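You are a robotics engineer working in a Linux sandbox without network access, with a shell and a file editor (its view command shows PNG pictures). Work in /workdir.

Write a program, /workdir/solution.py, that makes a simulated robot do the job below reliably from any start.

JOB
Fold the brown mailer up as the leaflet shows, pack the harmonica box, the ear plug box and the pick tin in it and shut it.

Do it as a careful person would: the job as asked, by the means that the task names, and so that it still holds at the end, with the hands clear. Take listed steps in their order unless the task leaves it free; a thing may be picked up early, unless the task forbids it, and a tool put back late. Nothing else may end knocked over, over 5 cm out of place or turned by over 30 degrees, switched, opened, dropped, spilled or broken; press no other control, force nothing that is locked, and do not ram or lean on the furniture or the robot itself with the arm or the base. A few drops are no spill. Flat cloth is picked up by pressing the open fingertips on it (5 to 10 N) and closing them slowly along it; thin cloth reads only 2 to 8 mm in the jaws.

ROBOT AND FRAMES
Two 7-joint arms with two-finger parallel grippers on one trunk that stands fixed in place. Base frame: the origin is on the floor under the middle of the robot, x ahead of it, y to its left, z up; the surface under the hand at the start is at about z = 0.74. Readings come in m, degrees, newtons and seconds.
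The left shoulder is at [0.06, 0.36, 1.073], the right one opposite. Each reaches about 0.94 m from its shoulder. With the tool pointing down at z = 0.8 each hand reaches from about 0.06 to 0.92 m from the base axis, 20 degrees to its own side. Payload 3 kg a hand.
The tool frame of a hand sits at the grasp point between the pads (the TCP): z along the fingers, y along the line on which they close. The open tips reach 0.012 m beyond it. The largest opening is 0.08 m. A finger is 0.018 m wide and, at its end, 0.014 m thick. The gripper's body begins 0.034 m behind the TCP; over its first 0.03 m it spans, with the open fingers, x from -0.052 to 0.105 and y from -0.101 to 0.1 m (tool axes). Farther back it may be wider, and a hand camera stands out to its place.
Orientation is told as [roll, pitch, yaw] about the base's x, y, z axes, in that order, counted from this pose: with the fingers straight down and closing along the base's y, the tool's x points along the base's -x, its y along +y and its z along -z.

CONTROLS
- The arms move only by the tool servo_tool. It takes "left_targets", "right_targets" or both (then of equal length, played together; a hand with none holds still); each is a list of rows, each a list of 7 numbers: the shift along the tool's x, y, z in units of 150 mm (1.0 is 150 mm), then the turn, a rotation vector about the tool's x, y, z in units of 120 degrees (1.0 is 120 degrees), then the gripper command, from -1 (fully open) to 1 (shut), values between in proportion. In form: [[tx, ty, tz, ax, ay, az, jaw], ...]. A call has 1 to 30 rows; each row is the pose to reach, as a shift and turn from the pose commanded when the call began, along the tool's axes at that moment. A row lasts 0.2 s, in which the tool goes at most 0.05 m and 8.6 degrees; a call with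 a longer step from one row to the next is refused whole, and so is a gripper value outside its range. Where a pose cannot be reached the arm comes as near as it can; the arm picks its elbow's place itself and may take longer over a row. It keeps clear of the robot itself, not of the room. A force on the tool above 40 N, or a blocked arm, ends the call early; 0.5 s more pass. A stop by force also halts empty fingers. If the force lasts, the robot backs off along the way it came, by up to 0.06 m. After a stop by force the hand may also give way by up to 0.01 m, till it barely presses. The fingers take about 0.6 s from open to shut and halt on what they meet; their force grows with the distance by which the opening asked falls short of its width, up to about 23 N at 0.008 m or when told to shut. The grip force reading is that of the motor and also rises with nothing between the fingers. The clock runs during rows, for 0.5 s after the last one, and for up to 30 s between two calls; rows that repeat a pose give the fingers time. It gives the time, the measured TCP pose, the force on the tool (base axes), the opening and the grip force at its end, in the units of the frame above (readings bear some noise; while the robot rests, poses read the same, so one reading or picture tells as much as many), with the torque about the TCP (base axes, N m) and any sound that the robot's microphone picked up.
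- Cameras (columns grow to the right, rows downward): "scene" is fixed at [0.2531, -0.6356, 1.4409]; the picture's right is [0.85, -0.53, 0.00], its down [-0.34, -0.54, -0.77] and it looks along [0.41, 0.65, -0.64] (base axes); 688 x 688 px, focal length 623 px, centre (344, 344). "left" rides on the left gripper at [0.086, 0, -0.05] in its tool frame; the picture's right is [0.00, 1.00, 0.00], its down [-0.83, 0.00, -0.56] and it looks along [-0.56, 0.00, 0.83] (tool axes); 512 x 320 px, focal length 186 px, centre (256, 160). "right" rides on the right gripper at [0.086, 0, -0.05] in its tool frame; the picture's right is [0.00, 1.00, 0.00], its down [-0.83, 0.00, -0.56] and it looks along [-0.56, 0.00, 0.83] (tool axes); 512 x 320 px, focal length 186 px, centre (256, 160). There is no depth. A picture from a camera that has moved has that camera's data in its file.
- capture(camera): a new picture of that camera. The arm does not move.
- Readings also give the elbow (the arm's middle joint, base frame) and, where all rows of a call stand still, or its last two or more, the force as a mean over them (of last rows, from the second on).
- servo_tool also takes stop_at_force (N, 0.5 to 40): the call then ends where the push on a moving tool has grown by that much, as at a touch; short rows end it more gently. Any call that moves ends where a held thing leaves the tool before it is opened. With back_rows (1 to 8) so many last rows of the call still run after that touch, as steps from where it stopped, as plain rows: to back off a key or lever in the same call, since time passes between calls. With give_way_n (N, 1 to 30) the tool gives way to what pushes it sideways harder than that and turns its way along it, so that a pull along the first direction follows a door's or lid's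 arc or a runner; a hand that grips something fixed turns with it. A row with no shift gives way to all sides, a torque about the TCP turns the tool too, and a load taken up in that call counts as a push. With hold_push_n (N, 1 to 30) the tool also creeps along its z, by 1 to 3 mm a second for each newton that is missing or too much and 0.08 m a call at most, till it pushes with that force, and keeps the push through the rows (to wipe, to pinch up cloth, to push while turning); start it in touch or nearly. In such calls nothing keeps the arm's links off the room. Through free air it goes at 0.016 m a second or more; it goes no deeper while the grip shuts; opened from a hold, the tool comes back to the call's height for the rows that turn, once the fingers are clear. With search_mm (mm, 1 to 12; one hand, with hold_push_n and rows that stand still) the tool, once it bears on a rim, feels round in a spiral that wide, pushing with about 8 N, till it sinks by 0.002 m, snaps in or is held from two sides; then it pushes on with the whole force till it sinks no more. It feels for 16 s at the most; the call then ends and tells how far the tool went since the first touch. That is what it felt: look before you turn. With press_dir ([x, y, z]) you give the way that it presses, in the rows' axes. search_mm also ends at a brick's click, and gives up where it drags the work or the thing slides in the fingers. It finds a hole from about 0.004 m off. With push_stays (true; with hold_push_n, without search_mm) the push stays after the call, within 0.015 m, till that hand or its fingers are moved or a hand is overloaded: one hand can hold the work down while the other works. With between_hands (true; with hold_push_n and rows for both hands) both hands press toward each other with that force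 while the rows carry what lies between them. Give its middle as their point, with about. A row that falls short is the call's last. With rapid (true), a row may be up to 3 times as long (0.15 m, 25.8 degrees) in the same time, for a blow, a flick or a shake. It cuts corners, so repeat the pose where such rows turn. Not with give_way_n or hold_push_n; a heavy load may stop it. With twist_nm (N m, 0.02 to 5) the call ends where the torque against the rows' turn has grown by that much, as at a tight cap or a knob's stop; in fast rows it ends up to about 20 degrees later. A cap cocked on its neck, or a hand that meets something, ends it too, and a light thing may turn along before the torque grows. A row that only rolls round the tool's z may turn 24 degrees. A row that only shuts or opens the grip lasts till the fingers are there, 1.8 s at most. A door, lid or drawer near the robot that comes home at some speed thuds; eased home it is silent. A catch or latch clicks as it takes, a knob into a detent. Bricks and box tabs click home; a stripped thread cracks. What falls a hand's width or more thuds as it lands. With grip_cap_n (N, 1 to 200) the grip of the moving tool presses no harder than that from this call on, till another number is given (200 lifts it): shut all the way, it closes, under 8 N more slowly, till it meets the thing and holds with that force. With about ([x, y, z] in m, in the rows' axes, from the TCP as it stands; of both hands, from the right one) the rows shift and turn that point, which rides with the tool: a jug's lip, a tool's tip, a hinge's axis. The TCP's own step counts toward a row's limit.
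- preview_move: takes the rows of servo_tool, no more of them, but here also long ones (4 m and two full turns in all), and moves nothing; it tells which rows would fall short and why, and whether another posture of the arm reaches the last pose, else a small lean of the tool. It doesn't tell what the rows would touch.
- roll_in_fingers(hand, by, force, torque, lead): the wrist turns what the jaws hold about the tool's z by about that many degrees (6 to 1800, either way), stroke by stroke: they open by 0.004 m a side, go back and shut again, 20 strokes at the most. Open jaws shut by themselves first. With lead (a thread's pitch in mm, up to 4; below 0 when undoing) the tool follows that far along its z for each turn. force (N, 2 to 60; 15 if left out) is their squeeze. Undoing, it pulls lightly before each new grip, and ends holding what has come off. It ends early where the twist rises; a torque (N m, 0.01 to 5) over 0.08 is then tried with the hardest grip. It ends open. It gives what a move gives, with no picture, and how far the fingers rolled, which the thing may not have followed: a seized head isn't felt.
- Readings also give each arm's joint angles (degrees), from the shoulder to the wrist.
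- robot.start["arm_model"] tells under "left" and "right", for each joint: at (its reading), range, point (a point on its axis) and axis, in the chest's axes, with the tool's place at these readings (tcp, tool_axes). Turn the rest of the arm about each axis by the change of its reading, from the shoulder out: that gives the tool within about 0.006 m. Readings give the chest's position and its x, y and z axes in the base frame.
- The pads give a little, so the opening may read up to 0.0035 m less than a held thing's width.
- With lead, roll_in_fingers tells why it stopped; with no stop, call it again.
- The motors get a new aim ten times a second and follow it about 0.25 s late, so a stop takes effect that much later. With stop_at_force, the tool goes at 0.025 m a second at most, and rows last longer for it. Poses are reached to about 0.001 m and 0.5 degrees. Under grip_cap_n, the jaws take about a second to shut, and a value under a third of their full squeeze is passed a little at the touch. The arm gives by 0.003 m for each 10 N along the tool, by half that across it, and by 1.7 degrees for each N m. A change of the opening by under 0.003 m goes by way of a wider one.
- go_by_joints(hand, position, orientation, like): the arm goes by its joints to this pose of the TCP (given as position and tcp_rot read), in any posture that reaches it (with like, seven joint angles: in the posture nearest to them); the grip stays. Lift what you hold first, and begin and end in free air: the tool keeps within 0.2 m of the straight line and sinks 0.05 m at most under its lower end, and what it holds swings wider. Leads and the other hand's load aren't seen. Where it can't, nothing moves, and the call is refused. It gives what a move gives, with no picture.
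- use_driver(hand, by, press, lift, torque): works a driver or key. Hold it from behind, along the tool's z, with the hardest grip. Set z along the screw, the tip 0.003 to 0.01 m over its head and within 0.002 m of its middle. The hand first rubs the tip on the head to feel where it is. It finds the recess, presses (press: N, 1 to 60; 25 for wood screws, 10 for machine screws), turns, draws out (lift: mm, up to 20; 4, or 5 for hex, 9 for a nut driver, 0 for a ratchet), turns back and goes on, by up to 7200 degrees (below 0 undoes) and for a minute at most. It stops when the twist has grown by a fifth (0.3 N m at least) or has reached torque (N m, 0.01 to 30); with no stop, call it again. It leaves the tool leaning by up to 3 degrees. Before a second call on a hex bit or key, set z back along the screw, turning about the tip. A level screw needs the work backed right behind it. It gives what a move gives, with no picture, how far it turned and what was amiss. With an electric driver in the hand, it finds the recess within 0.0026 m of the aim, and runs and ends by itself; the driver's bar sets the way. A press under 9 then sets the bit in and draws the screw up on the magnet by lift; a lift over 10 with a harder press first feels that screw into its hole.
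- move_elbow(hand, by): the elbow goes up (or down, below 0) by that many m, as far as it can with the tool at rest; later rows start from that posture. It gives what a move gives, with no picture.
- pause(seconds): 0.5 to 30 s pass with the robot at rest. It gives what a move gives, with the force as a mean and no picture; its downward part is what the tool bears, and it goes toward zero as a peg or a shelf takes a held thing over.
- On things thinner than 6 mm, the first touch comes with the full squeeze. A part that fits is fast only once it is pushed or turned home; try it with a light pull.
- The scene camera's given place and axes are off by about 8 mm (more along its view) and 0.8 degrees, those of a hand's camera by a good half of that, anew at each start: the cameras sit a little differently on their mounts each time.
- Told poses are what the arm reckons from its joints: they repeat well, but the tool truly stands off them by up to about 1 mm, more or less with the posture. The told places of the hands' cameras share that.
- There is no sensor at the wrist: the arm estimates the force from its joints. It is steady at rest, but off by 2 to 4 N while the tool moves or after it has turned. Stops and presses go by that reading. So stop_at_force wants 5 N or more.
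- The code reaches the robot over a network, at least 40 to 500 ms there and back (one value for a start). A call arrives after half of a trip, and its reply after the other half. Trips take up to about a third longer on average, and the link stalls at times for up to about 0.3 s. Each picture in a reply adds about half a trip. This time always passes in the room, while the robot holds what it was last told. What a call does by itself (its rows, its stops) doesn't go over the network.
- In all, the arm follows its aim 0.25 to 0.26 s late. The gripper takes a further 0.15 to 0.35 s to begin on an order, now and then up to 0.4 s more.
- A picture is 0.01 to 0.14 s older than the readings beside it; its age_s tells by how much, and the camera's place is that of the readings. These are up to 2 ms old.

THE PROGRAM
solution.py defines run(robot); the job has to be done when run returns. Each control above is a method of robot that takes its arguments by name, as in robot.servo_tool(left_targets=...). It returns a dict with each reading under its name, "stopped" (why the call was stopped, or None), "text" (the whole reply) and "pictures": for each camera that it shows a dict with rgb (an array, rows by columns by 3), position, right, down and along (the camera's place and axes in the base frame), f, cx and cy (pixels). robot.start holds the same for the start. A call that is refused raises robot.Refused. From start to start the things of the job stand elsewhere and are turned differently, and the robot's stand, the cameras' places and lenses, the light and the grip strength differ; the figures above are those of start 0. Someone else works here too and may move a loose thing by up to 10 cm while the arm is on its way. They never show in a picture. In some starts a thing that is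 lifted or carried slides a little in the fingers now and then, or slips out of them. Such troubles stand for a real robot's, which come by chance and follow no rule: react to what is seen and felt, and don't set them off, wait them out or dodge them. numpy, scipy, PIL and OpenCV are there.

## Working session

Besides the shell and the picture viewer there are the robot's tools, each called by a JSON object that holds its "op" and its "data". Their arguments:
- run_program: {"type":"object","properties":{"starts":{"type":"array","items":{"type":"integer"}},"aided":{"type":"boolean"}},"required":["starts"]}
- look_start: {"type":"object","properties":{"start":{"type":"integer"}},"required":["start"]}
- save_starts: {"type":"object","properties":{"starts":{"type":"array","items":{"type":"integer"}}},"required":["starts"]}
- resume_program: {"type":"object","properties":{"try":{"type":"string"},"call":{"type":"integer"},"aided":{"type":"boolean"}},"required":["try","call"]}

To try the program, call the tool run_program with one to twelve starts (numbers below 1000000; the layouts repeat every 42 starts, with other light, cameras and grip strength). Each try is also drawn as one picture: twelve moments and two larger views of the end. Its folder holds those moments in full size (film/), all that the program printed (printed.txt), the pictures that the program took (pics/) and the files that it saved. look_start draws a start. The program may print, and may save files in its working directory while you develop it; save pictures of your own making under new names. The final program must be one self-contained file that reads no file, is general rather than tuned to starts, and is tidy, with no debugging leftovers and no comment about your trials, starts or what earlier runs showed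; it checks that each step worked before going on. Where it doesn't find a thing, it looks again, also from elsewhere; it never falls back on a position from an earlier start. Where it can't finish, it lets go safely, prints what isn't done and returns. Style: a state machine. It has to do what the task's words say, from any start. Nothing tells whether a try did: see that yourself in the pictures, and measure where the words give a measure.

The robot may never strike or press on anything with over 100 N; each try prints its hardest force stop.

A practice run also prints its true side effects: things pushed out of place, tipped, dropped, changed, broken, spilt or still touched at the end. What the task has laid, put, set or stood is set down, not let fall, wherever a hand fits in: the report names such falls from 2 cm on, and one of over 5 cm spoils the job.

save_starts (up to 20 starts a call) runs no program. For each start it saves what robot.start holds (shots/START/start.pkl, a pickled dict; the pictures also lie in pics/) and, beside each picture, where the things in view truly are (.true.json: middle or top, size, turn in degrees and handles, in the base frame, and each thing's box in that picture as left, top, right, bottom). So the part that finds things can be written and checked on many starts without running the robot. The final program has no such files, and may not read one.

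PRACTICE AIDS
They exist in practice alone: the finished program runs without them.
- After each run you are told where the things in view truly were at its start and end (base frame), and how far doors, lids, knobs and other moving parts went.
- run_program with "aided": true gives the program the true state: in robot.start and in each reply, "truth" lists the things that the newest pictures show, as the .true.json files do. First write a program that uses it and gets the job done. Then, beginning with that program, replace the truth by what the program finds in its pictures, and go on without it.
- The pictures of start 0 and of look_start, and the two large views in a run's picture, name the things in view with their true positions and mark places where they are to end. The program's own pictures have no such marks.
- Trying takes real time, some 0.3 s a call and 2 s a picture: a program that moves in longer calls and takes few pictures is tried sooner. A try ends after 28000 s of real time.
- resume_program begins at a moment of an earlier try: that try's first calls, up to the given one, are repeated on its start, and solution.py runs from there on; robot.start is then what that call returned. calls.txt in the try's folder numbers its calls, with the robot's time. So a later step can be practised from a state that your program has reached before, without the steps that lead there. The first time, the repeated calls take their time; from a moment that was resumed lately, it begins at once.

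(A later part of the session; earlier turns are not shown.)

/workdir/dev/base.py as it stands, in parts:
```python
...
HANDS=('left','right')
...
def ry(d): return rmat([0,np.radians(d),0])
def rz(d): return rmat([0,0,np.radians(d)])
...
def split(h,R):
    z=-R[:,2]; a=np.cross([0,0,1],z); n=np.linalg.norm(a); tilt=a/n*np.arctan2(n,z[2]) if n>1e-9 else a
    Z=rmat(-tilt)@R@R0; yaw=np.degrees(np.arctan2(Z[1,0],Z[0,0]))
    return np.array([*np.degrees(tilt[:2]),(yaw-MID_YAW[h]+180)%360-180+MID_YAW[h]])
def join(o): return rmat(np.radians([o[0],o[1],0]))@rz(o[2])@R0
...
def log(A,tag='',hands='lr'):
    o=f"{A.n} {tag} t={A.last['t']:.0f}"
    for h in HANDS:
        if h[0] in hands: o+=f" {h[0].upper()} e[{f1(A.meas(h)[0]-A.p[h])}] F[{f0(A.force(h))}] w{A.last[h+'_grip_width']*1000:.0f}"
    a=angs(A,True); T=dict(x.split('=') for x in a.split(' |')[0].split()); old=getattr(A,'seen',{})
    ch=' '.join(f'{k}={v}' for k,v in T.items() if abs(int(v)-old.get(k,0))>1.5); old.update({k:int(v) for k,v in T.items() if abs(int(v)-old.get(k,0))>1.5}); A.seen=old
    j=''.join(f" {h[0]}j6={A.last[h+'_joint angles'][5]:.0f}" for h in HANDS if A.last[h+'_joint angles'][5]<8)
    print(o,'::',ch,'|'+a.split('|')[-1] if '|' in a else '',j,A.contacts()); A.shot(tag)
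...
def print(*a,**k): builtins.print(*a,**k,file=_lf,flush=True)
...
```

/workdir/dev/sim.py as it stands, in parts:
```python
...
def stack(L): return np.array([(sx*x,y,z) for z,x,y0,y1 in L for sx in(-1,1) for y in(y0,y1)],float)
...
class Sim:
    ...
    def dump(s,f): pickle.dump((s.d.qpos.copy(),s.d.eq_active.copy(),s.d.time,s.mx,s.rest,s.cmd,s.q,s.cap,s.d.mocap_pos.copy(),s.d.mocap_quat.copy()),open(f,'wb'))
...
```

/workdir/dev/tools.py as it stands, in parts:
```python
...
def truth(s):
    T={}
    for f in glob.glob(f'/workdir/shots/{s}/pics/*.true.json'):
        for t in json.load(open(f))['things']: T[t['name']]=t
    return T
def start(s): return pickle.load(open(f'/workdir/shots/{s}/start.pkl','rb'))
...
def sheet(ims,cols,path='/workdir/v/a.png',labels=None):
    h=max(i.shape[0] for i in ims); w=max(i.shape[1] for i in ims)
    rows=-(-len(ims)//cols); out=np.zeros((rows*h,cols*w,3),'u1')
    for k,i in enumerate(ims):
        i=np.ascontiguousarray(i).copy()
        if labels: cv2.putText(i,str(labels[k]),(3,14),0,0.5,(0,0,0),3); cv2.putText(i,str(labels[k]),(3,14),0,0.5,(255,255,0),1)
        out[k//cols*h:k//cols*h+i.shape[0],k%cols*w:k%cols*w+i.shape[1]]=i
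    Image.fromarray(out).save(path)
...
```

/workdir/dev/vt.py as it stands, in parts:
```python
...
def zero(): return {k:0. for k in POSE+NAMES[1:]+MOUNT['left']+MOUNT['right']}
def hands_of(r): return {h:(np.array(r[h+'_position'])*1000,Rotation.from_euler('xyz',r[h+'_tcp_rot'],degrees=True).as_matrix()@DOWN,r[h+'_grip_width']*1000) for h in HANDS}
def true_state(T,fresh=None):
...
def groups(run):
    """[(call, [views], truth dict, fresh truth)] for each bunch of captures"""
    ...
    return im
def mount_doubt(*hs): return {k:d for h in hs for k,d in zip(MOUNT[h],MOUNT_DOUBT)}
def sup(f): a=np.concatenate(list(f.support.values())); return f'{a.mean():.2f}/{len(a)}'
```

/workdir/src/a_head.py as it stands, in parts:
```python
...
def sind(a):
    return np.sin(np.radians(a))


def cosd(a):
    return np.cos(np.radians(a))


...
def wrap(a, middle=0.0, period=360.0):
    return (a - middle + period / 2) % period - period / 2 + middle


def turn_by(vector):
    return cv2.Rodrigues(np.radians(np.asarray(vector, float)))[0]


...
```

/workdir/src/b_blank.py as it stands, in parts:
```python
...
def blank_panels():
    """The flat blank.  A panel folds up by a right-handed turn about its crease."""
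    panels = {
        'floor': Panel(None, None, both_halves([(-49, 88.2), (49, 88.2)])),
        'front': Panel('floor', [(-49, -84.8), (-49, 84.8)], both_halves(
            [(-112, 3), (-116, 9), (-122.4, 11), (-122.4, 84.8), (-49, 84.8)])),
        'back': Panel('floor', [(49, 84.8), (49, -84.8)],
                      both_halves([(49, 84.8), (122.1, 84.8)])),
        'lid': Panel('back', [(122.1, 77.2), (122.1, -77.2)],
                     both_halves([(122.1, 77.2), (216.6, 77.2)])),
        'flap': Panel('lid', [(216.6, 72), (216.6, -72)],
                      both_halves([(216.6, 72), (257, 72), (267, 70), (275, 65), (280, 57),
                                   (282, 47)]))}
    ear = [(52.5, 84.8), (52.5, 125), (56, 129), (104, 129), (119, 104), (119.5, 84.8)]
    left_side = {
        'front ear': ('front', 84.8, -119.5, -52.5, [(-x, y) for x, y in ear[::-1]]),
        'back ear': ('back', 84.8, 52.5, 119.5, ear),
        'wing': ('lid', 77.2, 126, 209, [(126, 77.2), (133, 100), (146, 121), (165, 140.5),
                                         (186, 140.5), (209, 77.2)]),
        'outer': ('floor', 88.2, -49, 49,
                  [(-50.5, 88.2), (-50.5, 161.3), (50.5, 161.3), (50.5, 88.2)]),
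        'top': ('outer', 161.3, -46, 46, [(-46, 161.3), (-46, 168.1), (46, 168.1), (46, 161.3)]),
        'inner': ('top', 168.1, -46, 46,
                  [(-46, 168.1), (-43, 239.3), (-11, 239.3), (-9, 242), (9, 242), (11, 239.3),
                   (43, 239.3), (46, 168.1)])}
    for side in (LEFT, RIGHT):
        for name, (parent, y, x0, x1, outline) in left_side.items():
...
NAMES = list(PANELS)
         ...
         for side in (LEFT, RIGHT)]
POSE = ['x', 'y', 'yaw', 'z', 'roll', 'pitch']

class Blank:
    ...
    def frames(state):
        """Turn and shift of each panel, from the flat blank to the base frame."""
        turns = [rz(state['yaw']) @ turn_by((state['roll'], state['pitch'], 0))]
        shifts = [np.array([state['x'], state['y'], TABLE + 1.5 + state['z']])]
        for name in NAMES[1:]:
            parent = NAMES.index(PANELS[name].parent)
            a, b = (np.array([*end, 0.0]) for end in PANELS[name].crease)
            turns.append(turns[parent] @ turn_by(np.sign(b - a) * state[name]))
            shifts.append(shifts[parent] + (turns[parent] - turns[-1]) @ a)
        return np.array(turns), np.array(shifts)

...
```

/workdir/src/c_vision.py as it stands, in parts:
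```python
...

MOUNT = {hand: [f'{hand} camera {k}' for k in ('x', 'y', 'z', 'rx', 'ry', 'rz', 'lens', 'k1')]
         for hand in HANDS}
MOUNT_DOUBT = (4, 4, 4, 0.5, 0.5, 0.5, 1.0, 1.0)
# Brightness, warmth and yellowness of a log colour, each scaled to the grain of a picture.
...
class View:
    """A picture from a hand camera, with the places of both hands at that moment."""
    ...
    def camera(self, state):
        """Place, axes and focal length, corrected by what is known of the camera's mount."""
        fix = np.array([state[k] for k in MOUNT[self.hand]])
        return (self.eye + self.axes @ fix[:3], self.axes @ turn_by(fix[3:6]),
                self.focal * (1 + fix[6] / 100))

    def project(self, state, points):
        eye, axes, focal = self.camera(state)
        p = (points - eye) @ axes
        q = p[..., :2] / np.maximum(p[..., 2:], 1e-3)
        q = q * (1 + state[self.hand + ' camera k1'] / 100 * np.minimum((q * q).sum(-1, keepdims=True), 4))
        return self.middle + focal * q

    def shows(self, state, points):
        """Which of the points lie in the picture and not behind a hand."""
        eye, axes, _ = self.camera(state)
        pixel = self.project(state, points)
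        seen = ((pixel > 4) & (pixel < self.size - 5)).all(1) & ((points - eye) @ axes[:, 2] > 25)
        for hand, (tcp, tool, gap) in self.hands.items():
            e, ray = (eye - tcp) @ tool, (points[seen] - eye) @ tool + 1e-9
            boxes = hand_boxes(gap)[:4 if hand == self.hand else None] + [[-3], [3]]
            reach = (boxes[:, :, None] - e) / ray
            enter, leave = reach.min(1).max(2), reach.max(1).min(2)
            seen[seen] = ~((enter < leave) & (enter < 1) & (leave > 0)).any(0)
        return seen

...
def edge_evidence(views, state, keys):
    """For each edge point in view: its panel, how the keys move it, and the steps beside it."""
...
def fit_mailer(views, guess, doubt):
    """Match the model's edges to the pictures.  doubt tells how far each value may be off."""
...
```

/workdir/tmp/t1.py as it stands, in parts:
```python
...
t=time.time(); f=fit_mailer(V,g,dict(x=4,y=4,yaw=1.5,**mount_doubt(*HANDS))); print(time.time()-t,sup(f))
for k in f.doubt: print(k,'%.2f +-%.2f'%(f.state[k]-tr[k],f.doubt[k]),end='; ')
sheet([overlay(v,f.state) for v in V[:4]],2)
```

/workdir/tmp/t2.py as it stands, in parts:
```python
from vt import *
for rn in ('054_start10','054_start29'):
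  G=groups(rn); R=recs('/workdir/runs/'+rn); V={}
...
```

```bash
cd /workdir && cat > tmp/t3.py <<'E'
from vt import *
ims=[]
for rn in ('054_start10','054_start29'):
  G=groups(rn)
  V=G[0][1]+G[1][1]; tr=true_state(G[1][2]); g=dict(tr)
  f=fit_mailer(V,g,dict(x=.3,y=.3,yaw=.2,**mount_doubt(*HANDS))); print(sup(f))
  print('; '.join(k.replace('camera ','')+' %.2f +-%.2f'%(f.state[k]-tr[k],f.doubt[k]) for k in f.doubt))
  st=f.state; R,sh=BLANK.frames(st); z=4.4
  v=G[1][1][0]
  X,Y=np.meshgrid(np.arange(-135,295,1/z),np.arange(150,30,-1/z) if rn[-1]=='0' else np.arange(-20,-150,-1/z))
  P=np.stack([X,Y,0*X+1.5],-1)@R[0].T+sh[0]; px=v.project(st,P).astype('f4')
  im=cv2.remap(v.rgb,px,None,cv2.INTER_CUBIC); im=np.clip((im.astype(float)-np.median(im,(0,1)))*3+128,0,255).astype('u1')
  for p in BLANK.points[(BLANK.points[:,2]>0)]:
    cv2.circle(im,(int((p[0]-X[0,0])*z),int((Y[0,0]-p[1])*z)),1,(255,0,0),-1)
  ims.append(im)
sheet(ims,1)
E
PYTHONPATH=dev:$PYTHONPATH python3 tmp/t3.py 2>&1 | cut -c1-620 | head -60
```

```text
0.50/1940
x -0.06 +-0.29; y 0.02 +-0.27; yaw -0.08 +-0.09; left x -4.77 +-0.55; left y -0.91 +-0.47; left z 2.68 +-0.77; left rx 0.02 +-0.07; left ry -0.07 +-0.09; left rz -0.21 +-0.10; left lens 0.58 +-0.36; left k1 0.31 +-0.21; right x -3.59 +-0.92; right y 0.49 +-1.51; right z -1.27 +-2.20; right rx 0.06 +-0.21; right ry 0.26 +-0.11; right rz -0.02 +-0.08; right lens -0.20 +-0.63; right k1 0.57 +-0.30
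0.52/2036
x -0.09 +-0.28; y -0.20 +-0.28; yaw 0.09 +-0.08; left x -2.19 +-0.54; left y -3.49 +-0.45; left z 2.54 +-0.81; left rx -0.01 +-0.08; left ry -0.31 +-0.09; left rz 0.18 +-0.08; left lens 0.47 +-0.42; left k1 -0.08 +-0.19; right x 3.94 +-1.04; right y 7.91 +-1.44; right z 1.93 +-2.39; right rx 0.35 +-0.19; right ry 0.43 +-0.12; right rz -0.06 +-0.07; right lens 0.92 +-0.59; right k1 0.16 +-0.28
```

View /workdir/v/a.png

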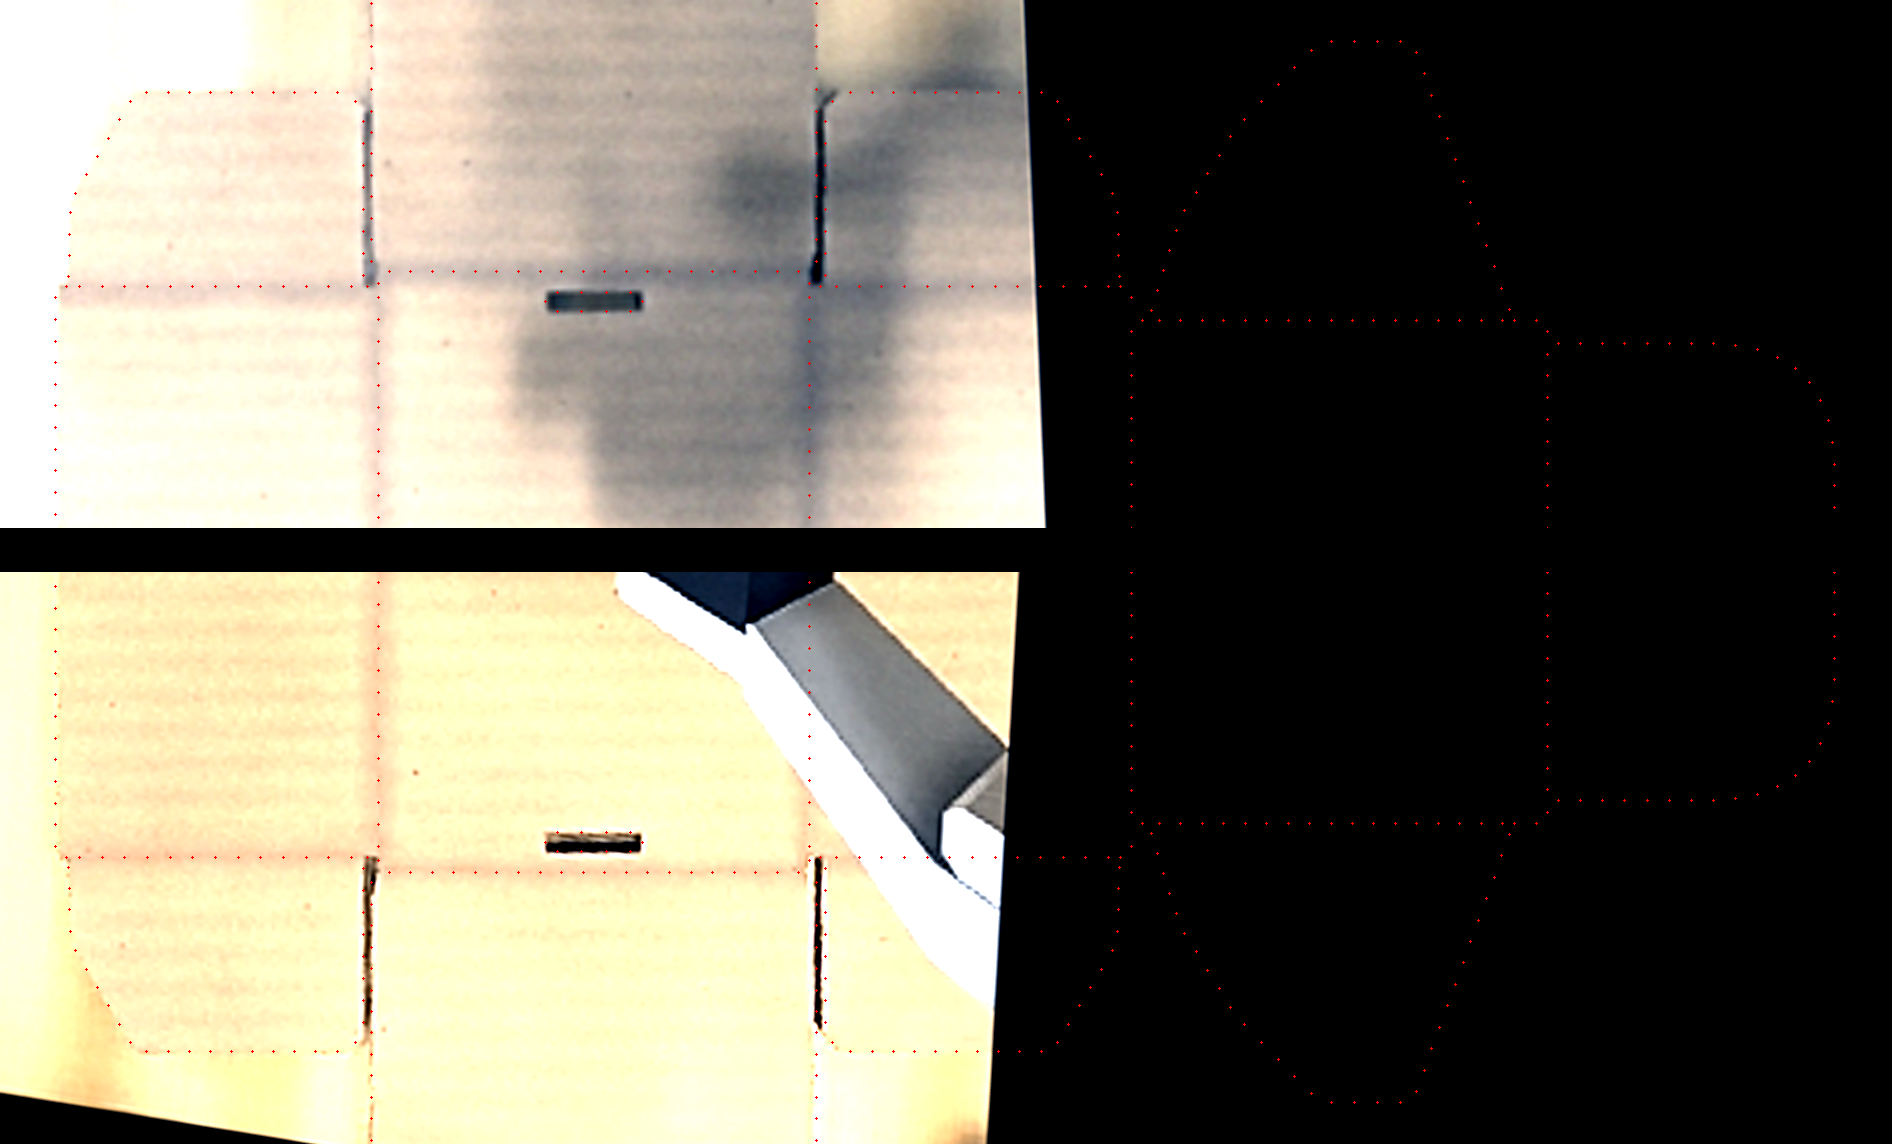

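```bash
cd /workdir && cat >> dev/vt.py <<'E'
def start_views(s):
    st=start(s); return [View(h,st['pictures'][h],hands_of(st)) for h in HANDS]
E
cat > tmp/t3.py <<'E'
from vt import *
z=4.4
X,Y=np.meshgrid(np.arange(-135,295,1/z),np.arange(252,-5,-1/z)); acc=0; W=0; M=[]
for s in range(40):
  V=start_views(s); tr=true_state(truth(s))
  f=fit_mailer(V,tr,dict(x=.3,y=.3,yaw=.2,**mount_doubt(*HANDS))); st=f.state; R,sh=BLANK.frames(st)
  M.append([st[k] for k in MOUNT['left']]); print(s,sup(f),end=' | ')
  v=V[0]
  for sg in(1,-1):
    P=np.stack([X,sg*Y,0*X+1.5],-1)@R[0].T+sh[0]; px=v.project(st,P).astype('f4')
    im=np.log(cv2.remap(v.rgb,px,None,cv2.INTER_CUBIC).astype('f4')+8)
    ok=v.shows(st,P[::8,::8].reshape(-1,3)).reshape(P[::8,::8].shape[:2]); ok=cv2.resize(ok.astype('f4'),X.shape[::-1])
    c=cv2.GaussianBlur(im@CHANNELS.T,(0,0),2); g=np.sqrt((cv2.Sobel(c,-1,1,0)**2+cv2.Sobel(c,-1,0,1)**2).sum(2))
    w=ok*(400/np.linalg.norm(P-v.eye,axis=2))**6; acc=acc+w*np.minimum(g,12); W=W+w
print(); M=np.array(M); print(M.mean(0),M.std(0))
im=acc/(W+1e-9); im=np.clip(255-im*32,0,255).astype('u1'); im=np.dstack([im]*3)
for p in BLANK.points[(BLANK.points[:,2]>0)]: cv2.circle(im,(int(round((p[0]-X[0,0])*z)),int(round((Y[0,0]-p[1])*z))),1,(255,0,0),-1)
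sheet([im],1)
E
PYTHONPATH=dev:$PYTHONPATH python3 tmp/t3.py 2>&1 | cut -c1-920 | head -60
```

```text
0 0.51/967 | 1 0.48/639 | 2 0.47/837 | 3 0.43/1009 | 4 0.52/833 | 5 0.46/878 | 6 0.44/838 | 7 0.46/1119 | 8 0.42/697 | 9 0.52/953 | 10 0.46/870 | 11 0.50/888 | 12 0.49/962 | 13 0.47/1213 | 14 0.51/612 | 15 0.45/804 | 16 0.45/895 | 17 0.50/1090 | 18 0.48/964 | 19 0.46/412 | 20 0.42/769 | 21 0.38/1038 | 22 0.55/1009 | 23 0.40/1005 | 24 0.51/571 | 25 0.50/1194 | 26 0.40/1043 | 27 0.51/844 | 28 0.47/934 | 29 0.49/996 | 30 0.47/629 | 31 0.57/460 | 32 0.47/449 | 33 0.51/1201 | 34 0.41/687 | 35 0.47/955 | 36 0.47/953 | 37 0.43/853 | 38 0.47/1105 | 39 0.38/963 | 
[-0.89  0.37  1.3   0.11 -0.06  0.01  0.42 -0.13] [2.56 2.1  3.01 0.25 0.24 0.26 0.5  0.34]
```

View /workdir/v/a.png

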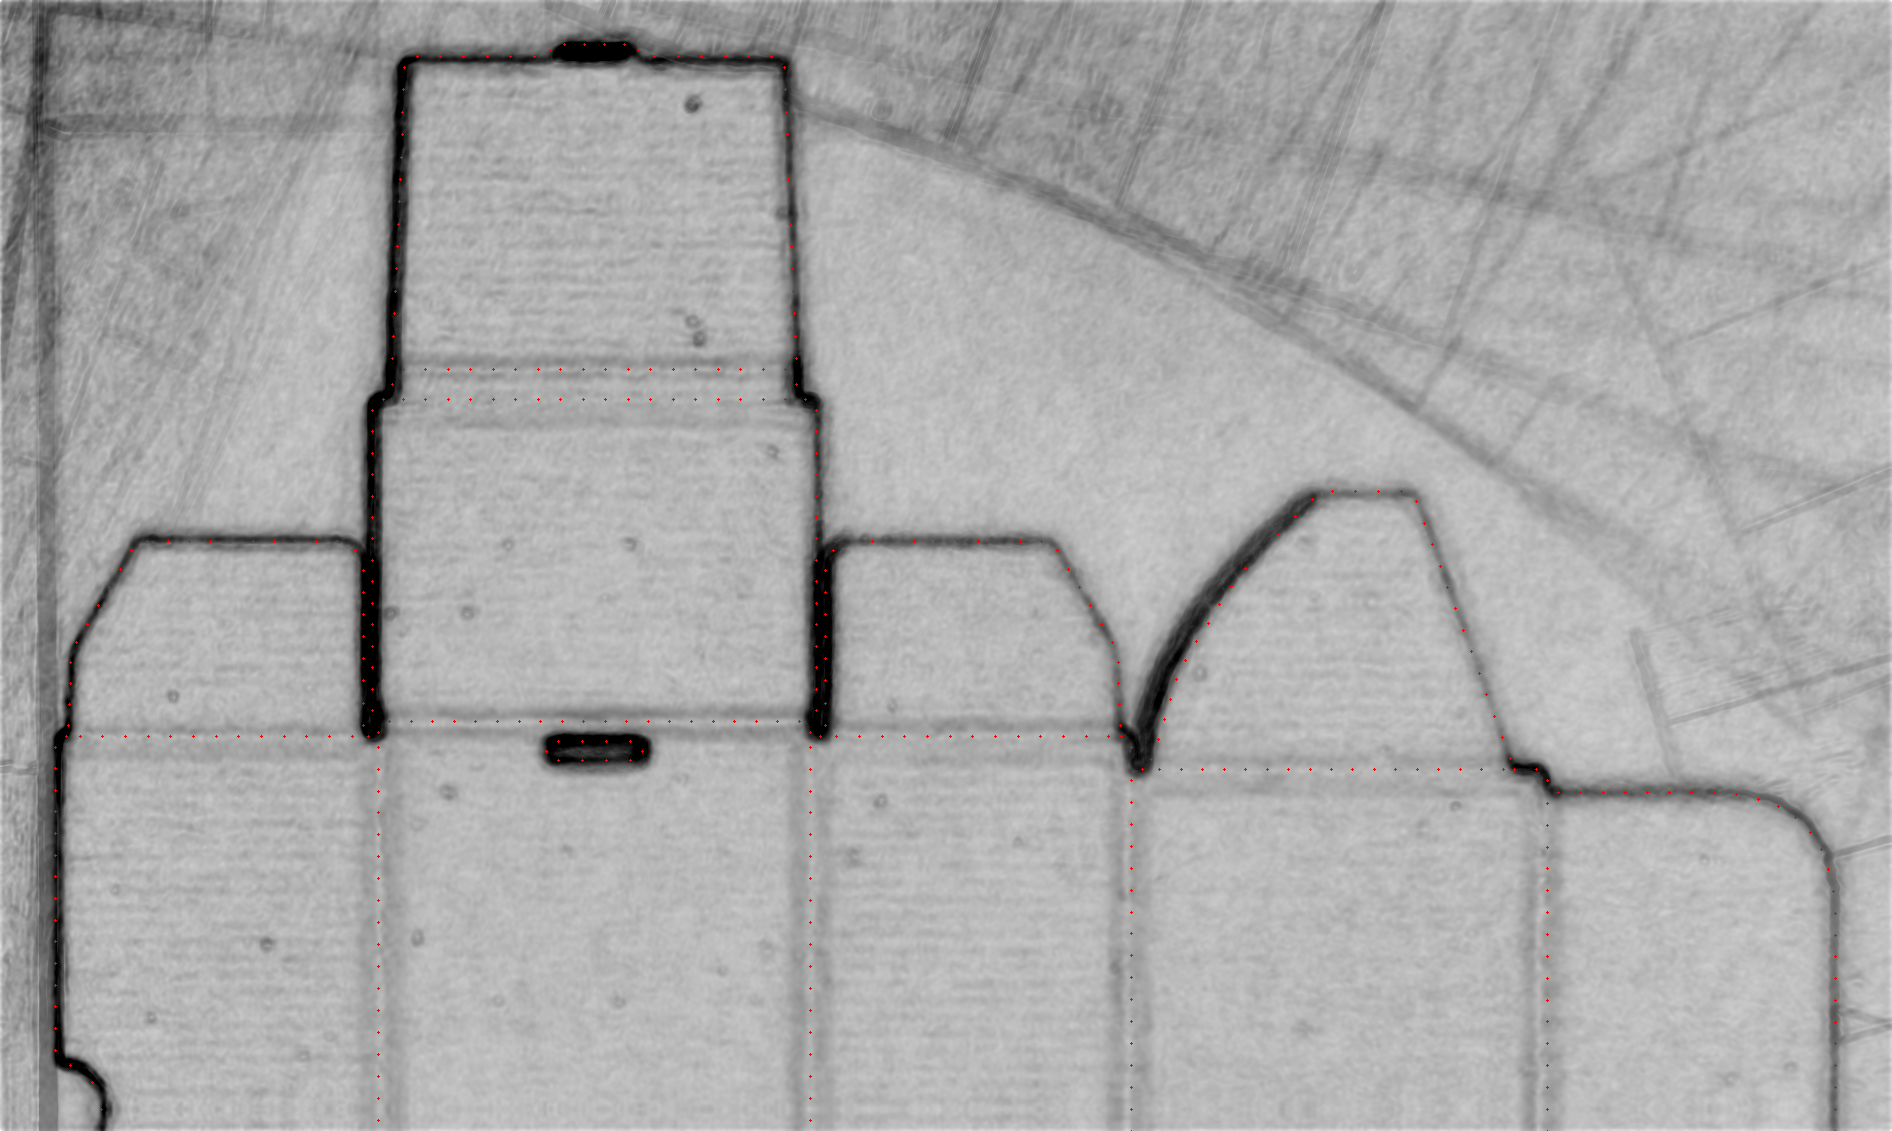

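```bash
cd /workdir && python3 - <<'E'
import re
s=open('src/c_vision.py').read()
s=s.replace(", 'lens', 'k1')]",", 'lens')]").replace("(4, 4, 4, 0.5, 0.5, 0.5, 1.0, 1.0)","(3.5, 3.5, 5, 0.4, 0.4, 0.4, 0.5)")
s=s.replace("""        q = p[..., :2] / np.maximum(p[..., 2:], 1e-3)
        q = q * (1 + state[self.hand + ' camera k1'] / 100 * np.minimum((q * q).sum(-1, keepdims=True), 4))
        return self.middle + focal * q
""","""        return self.middle + focal * p[..., :2] / np.maximum(p[..., 2:], 1e-3)
""")
open('src/c_vision.py','w').write(s)
s=open('src/b_blank.py').read()
s=s.replace("239.3","238.8").replace("[(-112, 3), (-116, 9), (-122.4, 11), (-122.4, 84.8), (-49, 84.8)]","[(-111.3, 3), (-116, 9.3), (-122.1, 11), (-122.1, 84.8), (-49, 84.8)]")
s=s.replace("(126, 77.2), (133, 100), (146, 121), (165, 140.5)","(125.5, 77.2), (132, 100), (145.5, 121), (164.5, 140.3)").replace("(186, 140.5), (209, 77.2)","(186.3, 140.3), (208.3, 77.2)").replace("(119, 104), (119.5, 84.8)","(118.4, 104), (119.5, 84.8)")
open('src/b_blank.py','w').write(s)
E
cat > tmp/t4.py <<'E'
from vt import *
AB={k:''.join(w[0] for w in k.split()).upper() if ' ' in k else k for k in NAMES}
rng=np.random.default_rng(1)
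rn=sys.argv[1]; G=groups(rn)
V=G[0][1]+G[1][1]; tr=true_state(G[1][2])
cal=fit_mailer(V,tr,dict(x=.3,y=.3,yaw=.2,**mount_doubt(*HANDS))).state
if rn=='054_start10': G=[g for g in G if g[0]<206]+groups('055')
for n,(c,V,T,F) in enumerate(G[2:]):
    tr=true_state(T,F); tr.update({k:cal[k] for k in cal if 'camera' in k})
    d=dict(x=4,y=4,yaw=1.5,**{k:7 for k in NAMES[1:] if abs(tr[k])>3})
    g={**tr,**{k:tr[k]+rng.normal()*d[k] for k in d}}
    t=time.process_time(); f=fit_mailer(V,g,d); t=time.process_time()-t
    e={k:f.state[k]-tr[k] for k in d}
    print(n+2,c,'t%.1f'%t,sup(f),'tilt',tr['tilt'],'| %.1f %.1f %.1f (%.1f %.1f %.1f)|'%(e['x'],e['y'],e['yaw'],f.doubt['x'],f.doubt['y'],f.doubt['yaw']),' '.join('%s=%.0f%+.0f(%.0f)'%(AB[k],tr[k],e[k],f.doubt[k]) for k in list(d)[3:] if abs(e[k])>2.5 and f.doubt[k]<3 and 'top' not in k and 'inner' not in k))
E
PYTHONPATH=dev:$PYTHONPATH python3 tmp/t4.py 054_start10 2>&1 | cut -c1-200 | head -70
```

```text
2 16 t0.1 0.52/274 tilt 0 | -1.9 -2.5 0.5 (0.3 0.6 0.1)| 
3 23 t0.2 0.52/844 tilt 0 | -0.2 1.7 0.2 (0.2 0.3 0.1)| 
4 31 t0.1 0.48/360 tilt 0 | -1.5 0.7 0.8 (0.2 0.3 0.1)| 
5 35 t0.1 0.51/674 tilt 0 | -3.0 1.7 -0.2 (0.1 0.2 0.1)| 
6 40 t0.2 0.50/836 tilt 0 | -1.1 -0.9 0.4 (0.2 0.3 0.1)| 
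7 50 t0.2 0.47/874 tilt 0 | -4.8 -0.2 -0.2 (0.2 0.3 0.1)| 
8 56 t0.2 0.24/852 tilt 5 | -6.2 -1.1 -0.2 (0.3 0.4 0.1)| 
9 61 t0.1 0.32/520 tilt 2 | -1.3 -2.6 -0.6 (0.4 0.2 0.1)| front=67+4(1)
10 69 t0.1 0.60/704 tilt 0 | -0.1 2.4 -0.2 (0.2 0.2 0.1)| lid=8-7(1)
11 79 t0.1 0.56/573 tilt 0 | -0.9 -1.1 0.2 (0.2 0.2 0.1)| 
12 84 t0.1 0.50/342 tilt 0 | 0.7 2.4 -0.2 (0.2 0.2 0.1)| front=87-4(0)
13 89 t0.1 0.59/557 tilt 0 | -0.9 1.9 0.2 (0.1 0.2 0.1)| RBE=-36-3(1)
14 98 t0.1 0.52/538 tilt 0 | -0.7 -0.9 0.4 (0.1 0.3 0.1)| RFE=87-6(2) RBE=-35-3(2)
15 109 t0.1 0.57/713 tilt 0 | -0.4 -0.3 0.1 (0.2 0.3 0.1)| RFE=87+4(3) RBE=84+4(2)
16 114 t0.1 0.58/387 tilt 0 | -0.5 -1.4 0.2 (0.1 0.3 0.0)| RFE=87+3(1) RBE=84+5(1)
17 119 t0.1 0.54/547 tilt 0 | -0.7 -1.5 0.3 (0.1 0.2 0.1)| LBE=-34+6(2) RFE=87-4(1) RBE=84+5(1)
18 128 t0.1 0.49/504 tilt 0 | -0.7 -1.9 0.3 (0.2 0.4 0.1)| back=78-3(0) LBE=-33-4(2) RFE=87+4(1) RBE=84-4(1)
19 138 t0.1 0.55/648 tilt 0 | 0.1 2.5 -0.0 (0.2 0.2 0.1)| LFE=88+4(2)
20 145 t0.1 0.51/577 tilt 0 | -0.2 0.3 0.2 (0.2 0.3 0.1)| RBE=84+4(1)
21 154 t0.1 0.51/604 tilt 0 | -0.0 -0.1 -0.1 (0.2 0.3 0.1)| LFE=89-6(2)
22 171 t0.1 0.57/543 tilt 0 | -0.8 -2.6 0.3 (0.3 0.5 0.1)| RFE=87+5(1) RBE=84+7(1)
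23 176 t0.1 0.55/316 tilt 0 | -0.9 1.8 0.4 (0.1 0.2 0.1)| LBE=89-8(1)
24 182 t0.1 0.51/675 tilt 0 | -1.1 -1.2 0.0 (0.2 0.3 0.1)| LFE=89-7(2)
25 191 t0.1 0.54/526 tilt 0 | -0.2 0.4 -0.0 (0.2 0.3 0.1)| LFE=89-10(1)
26 1 t0.1 0.38/650 tilt 0 | 12.7 -2.3 0.1 (0.2 0.2 0.1)| LFE=89-7(2) LBE=89+4(2) RFE=89-10(1) RO=90+3(0)
27 5 t0.1 0.22/606 tilt 2 | -1.2 -3.7 -1.9 (0.4 0.3 0.2)| front=90+13(0) LBE=89-10(2) LO=90-5(1) RO=90+5(0)
28 9 t0.1 0.46/407 tilt 2 | -1.1 0.9 0.1 (0.2 0.5 0.1)| LFE=89-9(1) LBE=89-5(2) LO=90-4(1) RO=90+5(1)
29 16 t0.1 0.42/121 tilt 0 | -0.5 -1.6 0.4 (0.2 0.3 0.1)| front=87-8(0) back=87-5(0) LO=90-5(1) RW=158+7(1) RO=90-7(0)
30 20 t0.1 0.59/320 tilt 0 | -1.4 -1.3 0.0 (0.2 0.3 0.1)| front=87+3(0) LFE=89-11(1) LO=90-3(1) RO=90-5(2)
31 24 t0.1 0.52/515 tilt 0 | -0.5 0.8 -0.4 (0.2 0.3 0.2)| LFE=89-13(1) LBE=89-9(1)
32 29 t0.1 0.21/384 tilt 0 | 13.3 2.1 -0.1 (0.3 0.3 0.1)| front=87+3(0) back=88-3(1) LFE=89-11(1) RBE=89-7(1)
33 34 t0.1 0.50/585 tilt 0 | -0.5 -0.5 0.5 (0.1 0.4 0.1)| RO=90-6(0)
34 38 t0.1 0.59/467 tilt 0 | -0.4 2.2 -0.1 (0.2 0.3 0.1)| RBE=89-7(1) RO=90-8(0)
35 45 t0.1 0.48/309 tilt 0 | -0.2 1.9 -0.4 (0.2 0.2 0.1)| back=89+4(0) LO=90+6(0) RBE=89-10(1)
36 49 t0.2 0.54/800 tilt 0 | -0.2 2.1 -0.0 (0.2 0.2 0.1)| LW=94+14(3) LO=90-7(1)
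37 65 t0.1 0.55/629 tilt 0 | -1.7 1.6 -0.1 (0.2 0.3 0.1)| lid=-70+3(1) flap=80-7(3) LO=90+8(1) RFE=89+8(1) RBE=89+8(1) RW=94+17(2) RO=90-7(0)
38 71 t0.1 0.62/616 tilt 0 | -1.8 -2.5 -0.6 (0.4 0.9 0.2)| front=87+3(2) back=85-4(2) lid=-70+6(2) RFE=89+9(2)
39 78 t0.2 0.59/937 tilt 0 | 0.2 1.9 -0.1 (0.3 0.2 0.1)| lid=-70+3(1) LFE=89-5(2) LO=90+7(0) RFE=89+10(2)
40 83 t0.2 0.60/1003 tilt 0 | 0.3 1.8 -0.1 (0.3 0.2 0.1)| RFE=89-3(2) RBE=89+10(1)
41 87 t0.1 0.67/425 tilt 0 | -0.4 -2.3 -0.2 (0.4 1.0 0.2)| back=85-4(2) lid=-70+6(2) RFE=89+10(2) RBE=89-3(2)
42 94 t0.2 0.55/945 tilt 0 | 0.1 2.3 0.0 (0.3 0.2 0.1)| LFE=89+11(2) LO=90+11(0)
43 99 t0.2 0.56/1003 tilt 0 | 0.2 1.8 0.1 (0.3 0.2 0.1)| LFE=89+9(2) LBE=89+10(2) RW=94+11(1)
44 103 t0.1 0.63/565 tilt 0 | -0.1 -1.9 -0.0 (0.4 0.8 0.2)| back=85-3(1) lid=-70+5(2) RFE=89+13(2) RBE=89-5(1)
45 110 t0.2 0.54/936 tilt 0 | 1.0 0.2 0.2 (0.2 0.3 0.1)| LFE=89-10(1) LBE=89-5(1) RW=94-9(1) RO=90+8(1)
46 115 t0.4 0.53/1923 tilt 0 | 0.1 0.0 0.2 (0.2 0.2 0.1)| LFE=89+12(1) LBE=89+10(0) LW=94-10(0) RFE=89-3(1) RO=90-21(1)
47 126 t0.1 0.59/603 tilt 0 | -1.1 2.1 0.1 (0.3 0.2 0.1)| flap=69-3(1) RBE=89+9(2) RO=90+7(0)
48 130 t0.1 0.52/604 tilt 0 | -0.2 1.6 0.2 (0.2 0.2 0.1)| front=90+12(0) LBE=89+10(1) LW=94-3(0)
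49 134 t0.1 0.29/464 tilt 0 | 3.5 1.4 0.4 (0.4 0.2 0.2)| lid=21-19(2) flap=69-5(1) LBE=89-22(2) LO=90+4(0) RW=94+6(1) RO=90+5(0)
50 138 t0.1 0.59/173 tilt 0 | 0.5 8.6 -0.1 (0.3 2.7 0.2)| back=91+7(3)
51 143 t0.1 0.60/315 tilt 0 | -0.4 0.8 -0.0 (0.3 1.5 0.1)| flap=134-9(0) RW=94+3(1)
52 148 t0.1 0.59/533 tilt 0 | -1.0 1.5 -0.0 (0.3 0.5 0.2)| flap=103-5(1) LFE=89-15(2) LO=90+6(1) RFE=89-11(2)
53 153 t0.1 0.28/728 tilt 0 | 8.7 -5.7 0.0 (0.6 0.3 0.2)| front=81-18(0) LFE=89+7(2) RO=90+8(0)
54 157 t0.1 0.58/648 tilt 0 | 1.3 1.5 -0.1 (0.3 0.2 0.1)| back=91+9(0) lid=91-11(1) LFE=89+4(2) RFE=89-7(2)
55 161 t0.1 0.43/561 tilt 0 | -2.6 -1.9 -0.3 (0.3 0.5 0.1)| front=81+3(0) back=91+5(0) lid=92-7(1) flap=88-23(2) LFE=89-17(1) LO=90+8(0) RFE=89+16(3) RBE=89-5(2) RO=90+10(0)
56 167 t0.2 0.65/704 tilt 0 | -0.8 1.5 0.2 (0.2 0.4 0.1)| 
```

```bash
cd /workdir && cat > tmp/t5.py <<'E'
from vt import *
for rn in ('054_start10','054_start29'):
  G=groups(rn)
  V=G[0][1]+G[1][1]; tr=true_state(G[1][2])
  cal=fit_mailer(V,tr,dict(x=.3,y=.3,yaw=.2,**mount_doubt(*HANDS))).state
  K=MOUNT['left']+MOUNT['right']; m=np.array([cal[k] for k in K]); print('flat',m)
  GG=[(V,true_state(T,F)) for c,V,T,F in G[:26]]; GG=[g for g in GG if g[1]['tilt']==0]
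  for lens in (.5,.001):
   for it,wd in enumerate((3,2,1.5,1,1,1)):
    sg=np.array((MOUNT_DOUBT[:6]+(lens,))*2); N=np.diag(sg**-2.); b=-m/sg**2
    for V,tr in GG:
        tr.update(zip(K,m)); _,S,o,w=edge_evidence(V,tr,K+['x','y','yaw'])
        near=w*np.exp(-.5*o**2/wd**2); W=.15*near/(near.sum(1,keepdims=True)+.25)/wd**2
        n=(S.T*W.sum(1))@S; r=S.T@(W*o).sum(1); n[14:,14:]+=np.diag([4,4,25.]); k=n[:14,14:]@np.linalg.inv(n[14:,14:])
        N+=n[:14,:14]-k@n[14:,:14]; b+=r[:14]-k@r[14:]
    m=m+np.linalg.solve(N,b)
   print('all ',m)
  pickle.dump(dict(zip(K,m)),open(f'tmp/{rn}.cal','wb'))
  o=[]
  for V,tr in GG:
    tr.update(zip(K,m)); f=fit_mailer(V,tr,dict(x=3,y=3,yaw=1,**{k:3 for k in NAMES[1:] if abs(tr[k])>3})); o.append('%.1f,%.1f'%(f.state['x']-tr['x'],f.state['y']-tr['y']))
  print(' '.join(o))
E
PYTHONPATH=dev:$PYTHONPATH python3 tmp/t5.py 2>&1 | cut -c1-300 | head -70
```

```text
flat [-4.95 -0.83  3.84  0.03 -0.03 -0.22  0.35 -3.22 -0.13 -0.19 -0.01  0.2  -0.04  0.04]
all  [-4.18 -1.62  3.34  0.18 -0.05 -0.31  0.73 -2.8  -1.5  -1.16 -0.21  0.19 -0.16  0.05]
all  [-4.15 -1.49  4.57  0.21 -0.06 -0.33  0.   -2.84 -1.54 -1.22 -0.2   0.2  -0.16  0.  ]
-1.8,0.4 -1.3,0.7 -1.0,-0.1 -0.6,0.5 -0.9,-0.1 -1.2,0.2 -0.8,-0.0 -1.0,-0.1 -0.9,0.4 -0.5,0.3 -0.6,0.4 -0.8,0.6 -0.6,0.5 -0.7,-0.3 -0.6,0.9 -0.6,0.2 -0.8,0.8 -0.5,0.7 -0.9,1.1 -0.7,0.6 -0.5,1.0 -0.5,0.6 -1.0,0.2 -0.5,1.1
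flat [-2.16 -3.35  3.07  0.   -0.34  0.21  0.22  4.03  7.48  4.94  0.32  0.42 -0.06  0.34]
all  [-0.44 -2.8   3.58 -0.09 -0.53  0.29  0.04  4.56  6.32  5.83  0.18  0.42  0.15 -0.05]
all  [-0.47 -2.74  3.65 -0.07 -0.52  0.28 -0.    5.01  6.15  5.72  0.14  0.34  0.13 -0.  ]
0.9,0.1 0.6,0.4 0.3,-0.2 0.8,-0.5 1.3,-0.1 0.8,0.7 1.1,0.6 1.0,0.8 1.4,-0.8 0.8,1.4 0.7,-0.6 1.2,-0.2 1.0,-0.5 0.6,-0.0 1.0,0.3 0.8,0.3 0.9,0.2 1.1,0.5 1.2,0.8 0.8,0.3 1.1,0.7 0.7,0.7 1.0,-0.6 0.7,-0.7
```

```bash
cd /workdir && python3 - <<'E'
s=open('src/c_vision.py').read()
s=s.replace("""MOUNT = {hand: [f'{hand} camera {k}' for k in ('x', 'y', 'z', 'rx', 'ry', 'rz', 'lens')]
         for hand in HANDS}
MOUNT_DOUBT = (3.5, 3.5, 5, 0.4, 0.4, 0.4, 0.5)""","""MOUNT = {hand: [f'{hand} camera {k}' for k in ('x', 'y', 'z', 'rx', 'ry', 'rz')] for hand in HANDS}
MOUNT_DOUBT = {key: doubt for hand in HANDS
               for key, doubt in zip(MOUNT[hand], (3.5, 3.5, 5, 0.4, 0.4, 0.4))}""")
s=s.replace('''        """Place, axes and focal length, corrected by what is known of the camera's mount."""
        fix = np.array([state[k] for k in MOUNT[self.hand]])
        return (self.eye + self.axes @ fix[:3], self.axes @ turn_by(fix[3:6]),
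                self.focal * (1 + fix[6] / 100))
''','''        """Place and axes, corrected by what is known of the camera's mount."""
        fix = np.array([state[k] for k in MOUNT[self.hand]])
        return self.eye + self.axes @ fix[:3], self.axes @ turn_by(fix[3:])
''').replace("eye, axes, focal = self.camera","eye, axes = self.camera").replace("self.middle + focal *","self.middle + self.focal *").replace("eye, axes, _ = self.camera","eye, axes = self.camera")
open('src/c_vision.py','w').write(s)
s=open('src/b_blank.py').read()
s=s.replace("POSE = ['x', 'y', 'yaw', 'z', 'roll', 'pitch']","POSE = ['x', 'y', 'yaw', 'tilt']        # tilt: the floor rocks up about its back crease")
s=s.replace("""        turns = [rz(state['yaw']) @ turn_by((state['roll'], state['pitch'], 0))]
        shifts = [np.array([state['x'], state['y'], TABLE + 1.5 + state['z']])]
""","""        turns = [rz(state['yaw']) @ ry(state['tilt'])]
        shifts = [(rz(state['yaw']) - turns[0]) @ (49, 0, 0) + (state['x'], state['y'], TABLE + 1.5)]
""")
open('src/b_blank.py','w').write(s)
s=open('dev/vt.py').read()
s=s.replace("def mount_doubt(*hs): return {k:d for h in hs for k,d in zip(MOUNT[h],MOUNT_DOUBT)}","def mount_doubt(*hs): return MOUNT_DOUBT")
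open('dev/vt.py','w').write(s)
E
cat > tmp/t6.py <<'E'
from vt import *
import collections
D=collections.defaultdict(list); ims=[]
for s in range(40):
    T=truth(s); z=zero()
    for v in start_views(s):
        for n,t in T.items():
            if 'mailer' in n or 'centre' not in t or 'leaflet' in n: continue
            c=np.array(t['centre'])*1000
            if not v.shows(z,c[None])[0]: continue
            P=c+np.array([(a,b,8) for a in np.linspace(-25,25,9) for b in np.linspace(-13,13,7)])@rz(t.get('yaw',0)).T
            px=np.clip(np.round(v.project(z,P)).astype(int),0,v.size-1); hsv=cv2.cvtColor(v.rgb.astype('f4')/255,cv2.COLOR_RGB2HSV)[px[:,1],px[:,0]]
            k=hsv[:,1]>=np.percentile(hsv[:,1],50); D[n].append([np.median(wrap(hsv[k,0],120)),np.median(hsv[k,1]),np.median(hsv[k,2])])
for n,a in D.items(): a=np.array(a); print(n,len(a),np.percentile(a,[0,10,50,90,100],axis=0).T.tolist().__repr__()[:0],*[np.percentile(a[:,i],[0,10,50,90,100]) for i in range(3)])
for s in range(40):
    T=truth(s); off=np.array(T.get('folded blue baby shirt',{'centre':[.545,-.295]})['centre'][:2])*1000-[545,-295]
    print(s,off.round(),' '.join('%s(%.0f,%.0f,%.0f)%s'%(n[0],*(np.array(T[n]['centre'][:2])*1000-off),T[n]['yaw']+90*(n[0]=='b'),'!' if n[0]!='b' and T[n]['centre'][0]*1000-off[0]+103*abs(sind(T[n]['yaw']))+22*abs(cosd(T[n]['yaw']))>722 else '') for n in ('brown mailer','harmonica box','ear plug box','pick tin') if n in T))
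E
PYTHONPATH=dev:$PYTHONPATH python3 tmp/t6.py 2>&1 | cut -c1-220 | head -70; grep -h -E "grip|flap|picked|carried" runs/054_start10/log.txt | cut -c1-110 | head -14
```

```text
harmonica box 56  [ 34.74 217.01 220.64 224.03 226.67] [0.18 0.26 0.35 0.46 0.54] [0.14 0.27 0.42 0.51 0.56]
ear plug box 31  [124.88 131.45 136.63 142.34 145.51] [0.39 0.4  0.48 0.58 0.59] [0.27 0.31 0.41 0.51 0.56]
pick tin 75  [ 4.21  5.41  7.01  9.29 12.92] [0.56 0.6  0.68 0.73 0.75] [0.36 0.49 0.6  0.7  0.8 ]
folded blue baby shirt 32  [205.6  207.54 209.28 211.61 212.54] [0.36 0.43 0.45 0.5  0.53] [0.34 0.36 0.46 0.56 0.64]
folded grey baby shirt 37  [203.23 207.08 208.97 211.68 212.23] [0.31 0.41 0.46 0.5  0.53] [0.32 0.36 0.45 0.55 0.68]
0 [50.  0.] b(533,185,-7) h(522,-140,-24) e(393,-58,54) p(616,-52,38)
1 [0. 0.] b(528,211,-4) h(567,-143,-15) e(426,-72,8) p(629,36,16)
2 [0. 0.] b(528,143,-14) h(526,-119,1) e(411,-100,154) p(643,-91,-88)!
3 [ 50. 100.] b(527,156,-20) h(514,-150,-1) e(399,-150,-106) p(621,-108,79)!
4 [  0. -50.] b(487,197,21) h(532,-140,-8) e(414,-109,140) p(667,57,154)!
5 [-50. 100.] b(651,126,110) h(519,-89,160) e(414,-102,67) p(618,-94,112)
6 [ -50. -100.] b(546,114,17) h(397,-180,94) e(403,-72,-97) p(654,-143,113)!
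7 [ 50. -50.] b(560,186,-1) h(509,-135,-11) e(420,-52,80) p(622,-120,-82)!
8 [0. 0.] b(530,196,31) h(445,-129,-4) e(343,-154,86) p(567,-87,67)
9 [100.   0.] b(470,158,27) h(550,-136,-178) e(427,-108,51) p(655,-39,-159)
10 [0. 0.] b(551,141,-2) h(626,-137,-153) e(429,-114,112) p(623,-46,-23)
11 [-50.   0.] b(558,142,-7) h(574,-149,-4) e(413,-45,-10) p(646,-70,50)!
12 [ 50. -50.] b(504,170,-4) h(534,-122,-6) e(415,-118,110) p(609,-26,173)
13 [-50.  50.] b(574,203,37) h(511,-124,-164) e(405,-81,-112) p(623,-113,-169)
14 [-50. -50.] b(588,117,105) h(531,-96,87) e(408,-106,-72) p(637,-85,-30)
15 [ 50. -50.] b(476,190,35) h(614,-130,-2) e(449,-100,69) p(681,40,-71)!
16 [0. 0.] b(468,210,1) h(494,-85,20) e(357,-31,-112) p(596,-69,-115)
17 [ 50. 100.] b(513,187,29) h(535,-117,2) e(428,-85,-13) p(626,-107,-91)!
18 [0. 0.] b(429,246,20) h(446,-95,4) e(355,24,-90) p(553,-22,-96)
19 [-50.   0.] b(492,202,4) h(532,-132,-141) e(422,-117,46) p(644,-89,37)!
20 [  0. -50.] b(642,185,140) h(508,-92,-10) e(399,-18,-60) p(619,-34,-3)
21 [50. 50.] b(490,198,4) h(519,-120,1) e(402,-36,132) p(628,-65,110)!
22 [100.   0.] b(474,203,0) h(563,-144,8) e(407,-151,92) p(594,9,-120)
23 [  50. -100.] b(527,164,13) h(621,-107,46) e(420,-132,-118) p(390,-37,52)
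24 [0. 0.] b(487,168,17) h(553,-143,178) e(428,-86,-177) p(647,-54,-125)!
25 [0. 0.] b(581,236,19) h(718,-72,-100)! e(527,-1,-98) p(750,68,166)!
26 [  0. -50.] b(526,157,-7) h(563,-124,1) e(407,-23,174) p(414,-137,18)
27 [50.  0.] b(459,179,12) h(573,-137,177) e(409,-113,117) p(606,-25,-36)
28 [ 50. -50.] b(529,201,-33) h(452,-141,-165) e(400,-56,-111) p(616,-94,153)
29 [0. 0.] b(538,136,3) h(624,-142,9) e(431,-61,89) p(636,-48,-119)!
30 [-50. -50.] b(526,170,74) h(459,-26,178) e(418,-125,64) p(614,-58,-69)
31 [-100.    0.] b(588,137,113) h(509,-128,-128) e(388,-165,75) p(614,-90,-52)
32 [-100.  -50.] b(515,181,-6) h(586,-130,37) e(436,-127,-118) p(620,-15,-165)
33 [0. 0.] b(507,296,8) h(630,-2,5) e(410,-33,-99) p(635,89,29)
34 [-50.  50.] b(505,199,5) h(614,-132,-172)
35 [  0. -50.] b(532,197,-11) h(564,-135,2) e(451,-113,-148) p(633,-34,-108)!
36 [ 50. -50.] b(496,154,7) h(590,-139,-14) e(409,-134,-162) p(408,-37,-134)
37 [ 50. -50.] b(532,200,-3) h(494,-131,-2) e(399,-79,92) p(626,-65,-73)!
38 [0. 0.] b(490,210,24) h(436,-121,168) e(364,-41,-80) p(530,-71,-101)
39 [  0. 100.] b(508,136,-8) h(547,-134,172) e(404,-121,-133) p(635,-46,128)!
30 grip t=50 R e[0.1 -0.2 0.0] F[-0 -1 2] w3 ::  | 553 140 741 y-1 t0  
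39 carried t=58 R e[0.2 0.8 -0.1] F[0 -2 4] w3 ::  | 493 261 742 y0 t0  
83 grip t=159 L e[-0.1 0.8 -0.1] F[-1 -2 -0] w3 :: FW=87 | 482 255 742 y-2 t0  
113 grip t=216 R e[-0.4 -0.4 0.1] F[-2 -3 2] w3 ::  | 486 258 742 y-1 t0  
175 grip t=327 L e[0.2 -0.0 0.1] F[-1 -4 -2] w3 ::  | 493 258 741 y-2 t0  
224 grip t=422 R e[0.0 -0.5 -0.3] F[-1 -3 1] w3 :: RW=84 | 499 262 743 y0 t1  
246 flap t=466 L e[0.0 0.2 0.9] F[1 -4 0] w3 R e[1.2 -1.1 2.6] F[-1 -2 2] w3 :: BW=85 LID=6 LW=86 | 502 261 74
253 carried t=491 R e[-0.3 -2.1 3.7] F[-1 -2 2] w3 ::  | 511 198 747 y84 t1  
265 picked t=504 R e[-0.1 0.3 0.3] F[-0 -1 3] w46 ::    
281 picked t=522 R e[0.1 0.4 0.0] F[-1 0 -2] w36 ::  | 511 197 741 y84 t0  
297 picked t=539 R e[-0.4 0.5 -0.2] F[0 -1 1] w31 ::  | 511 197 741 y84 t0  
```

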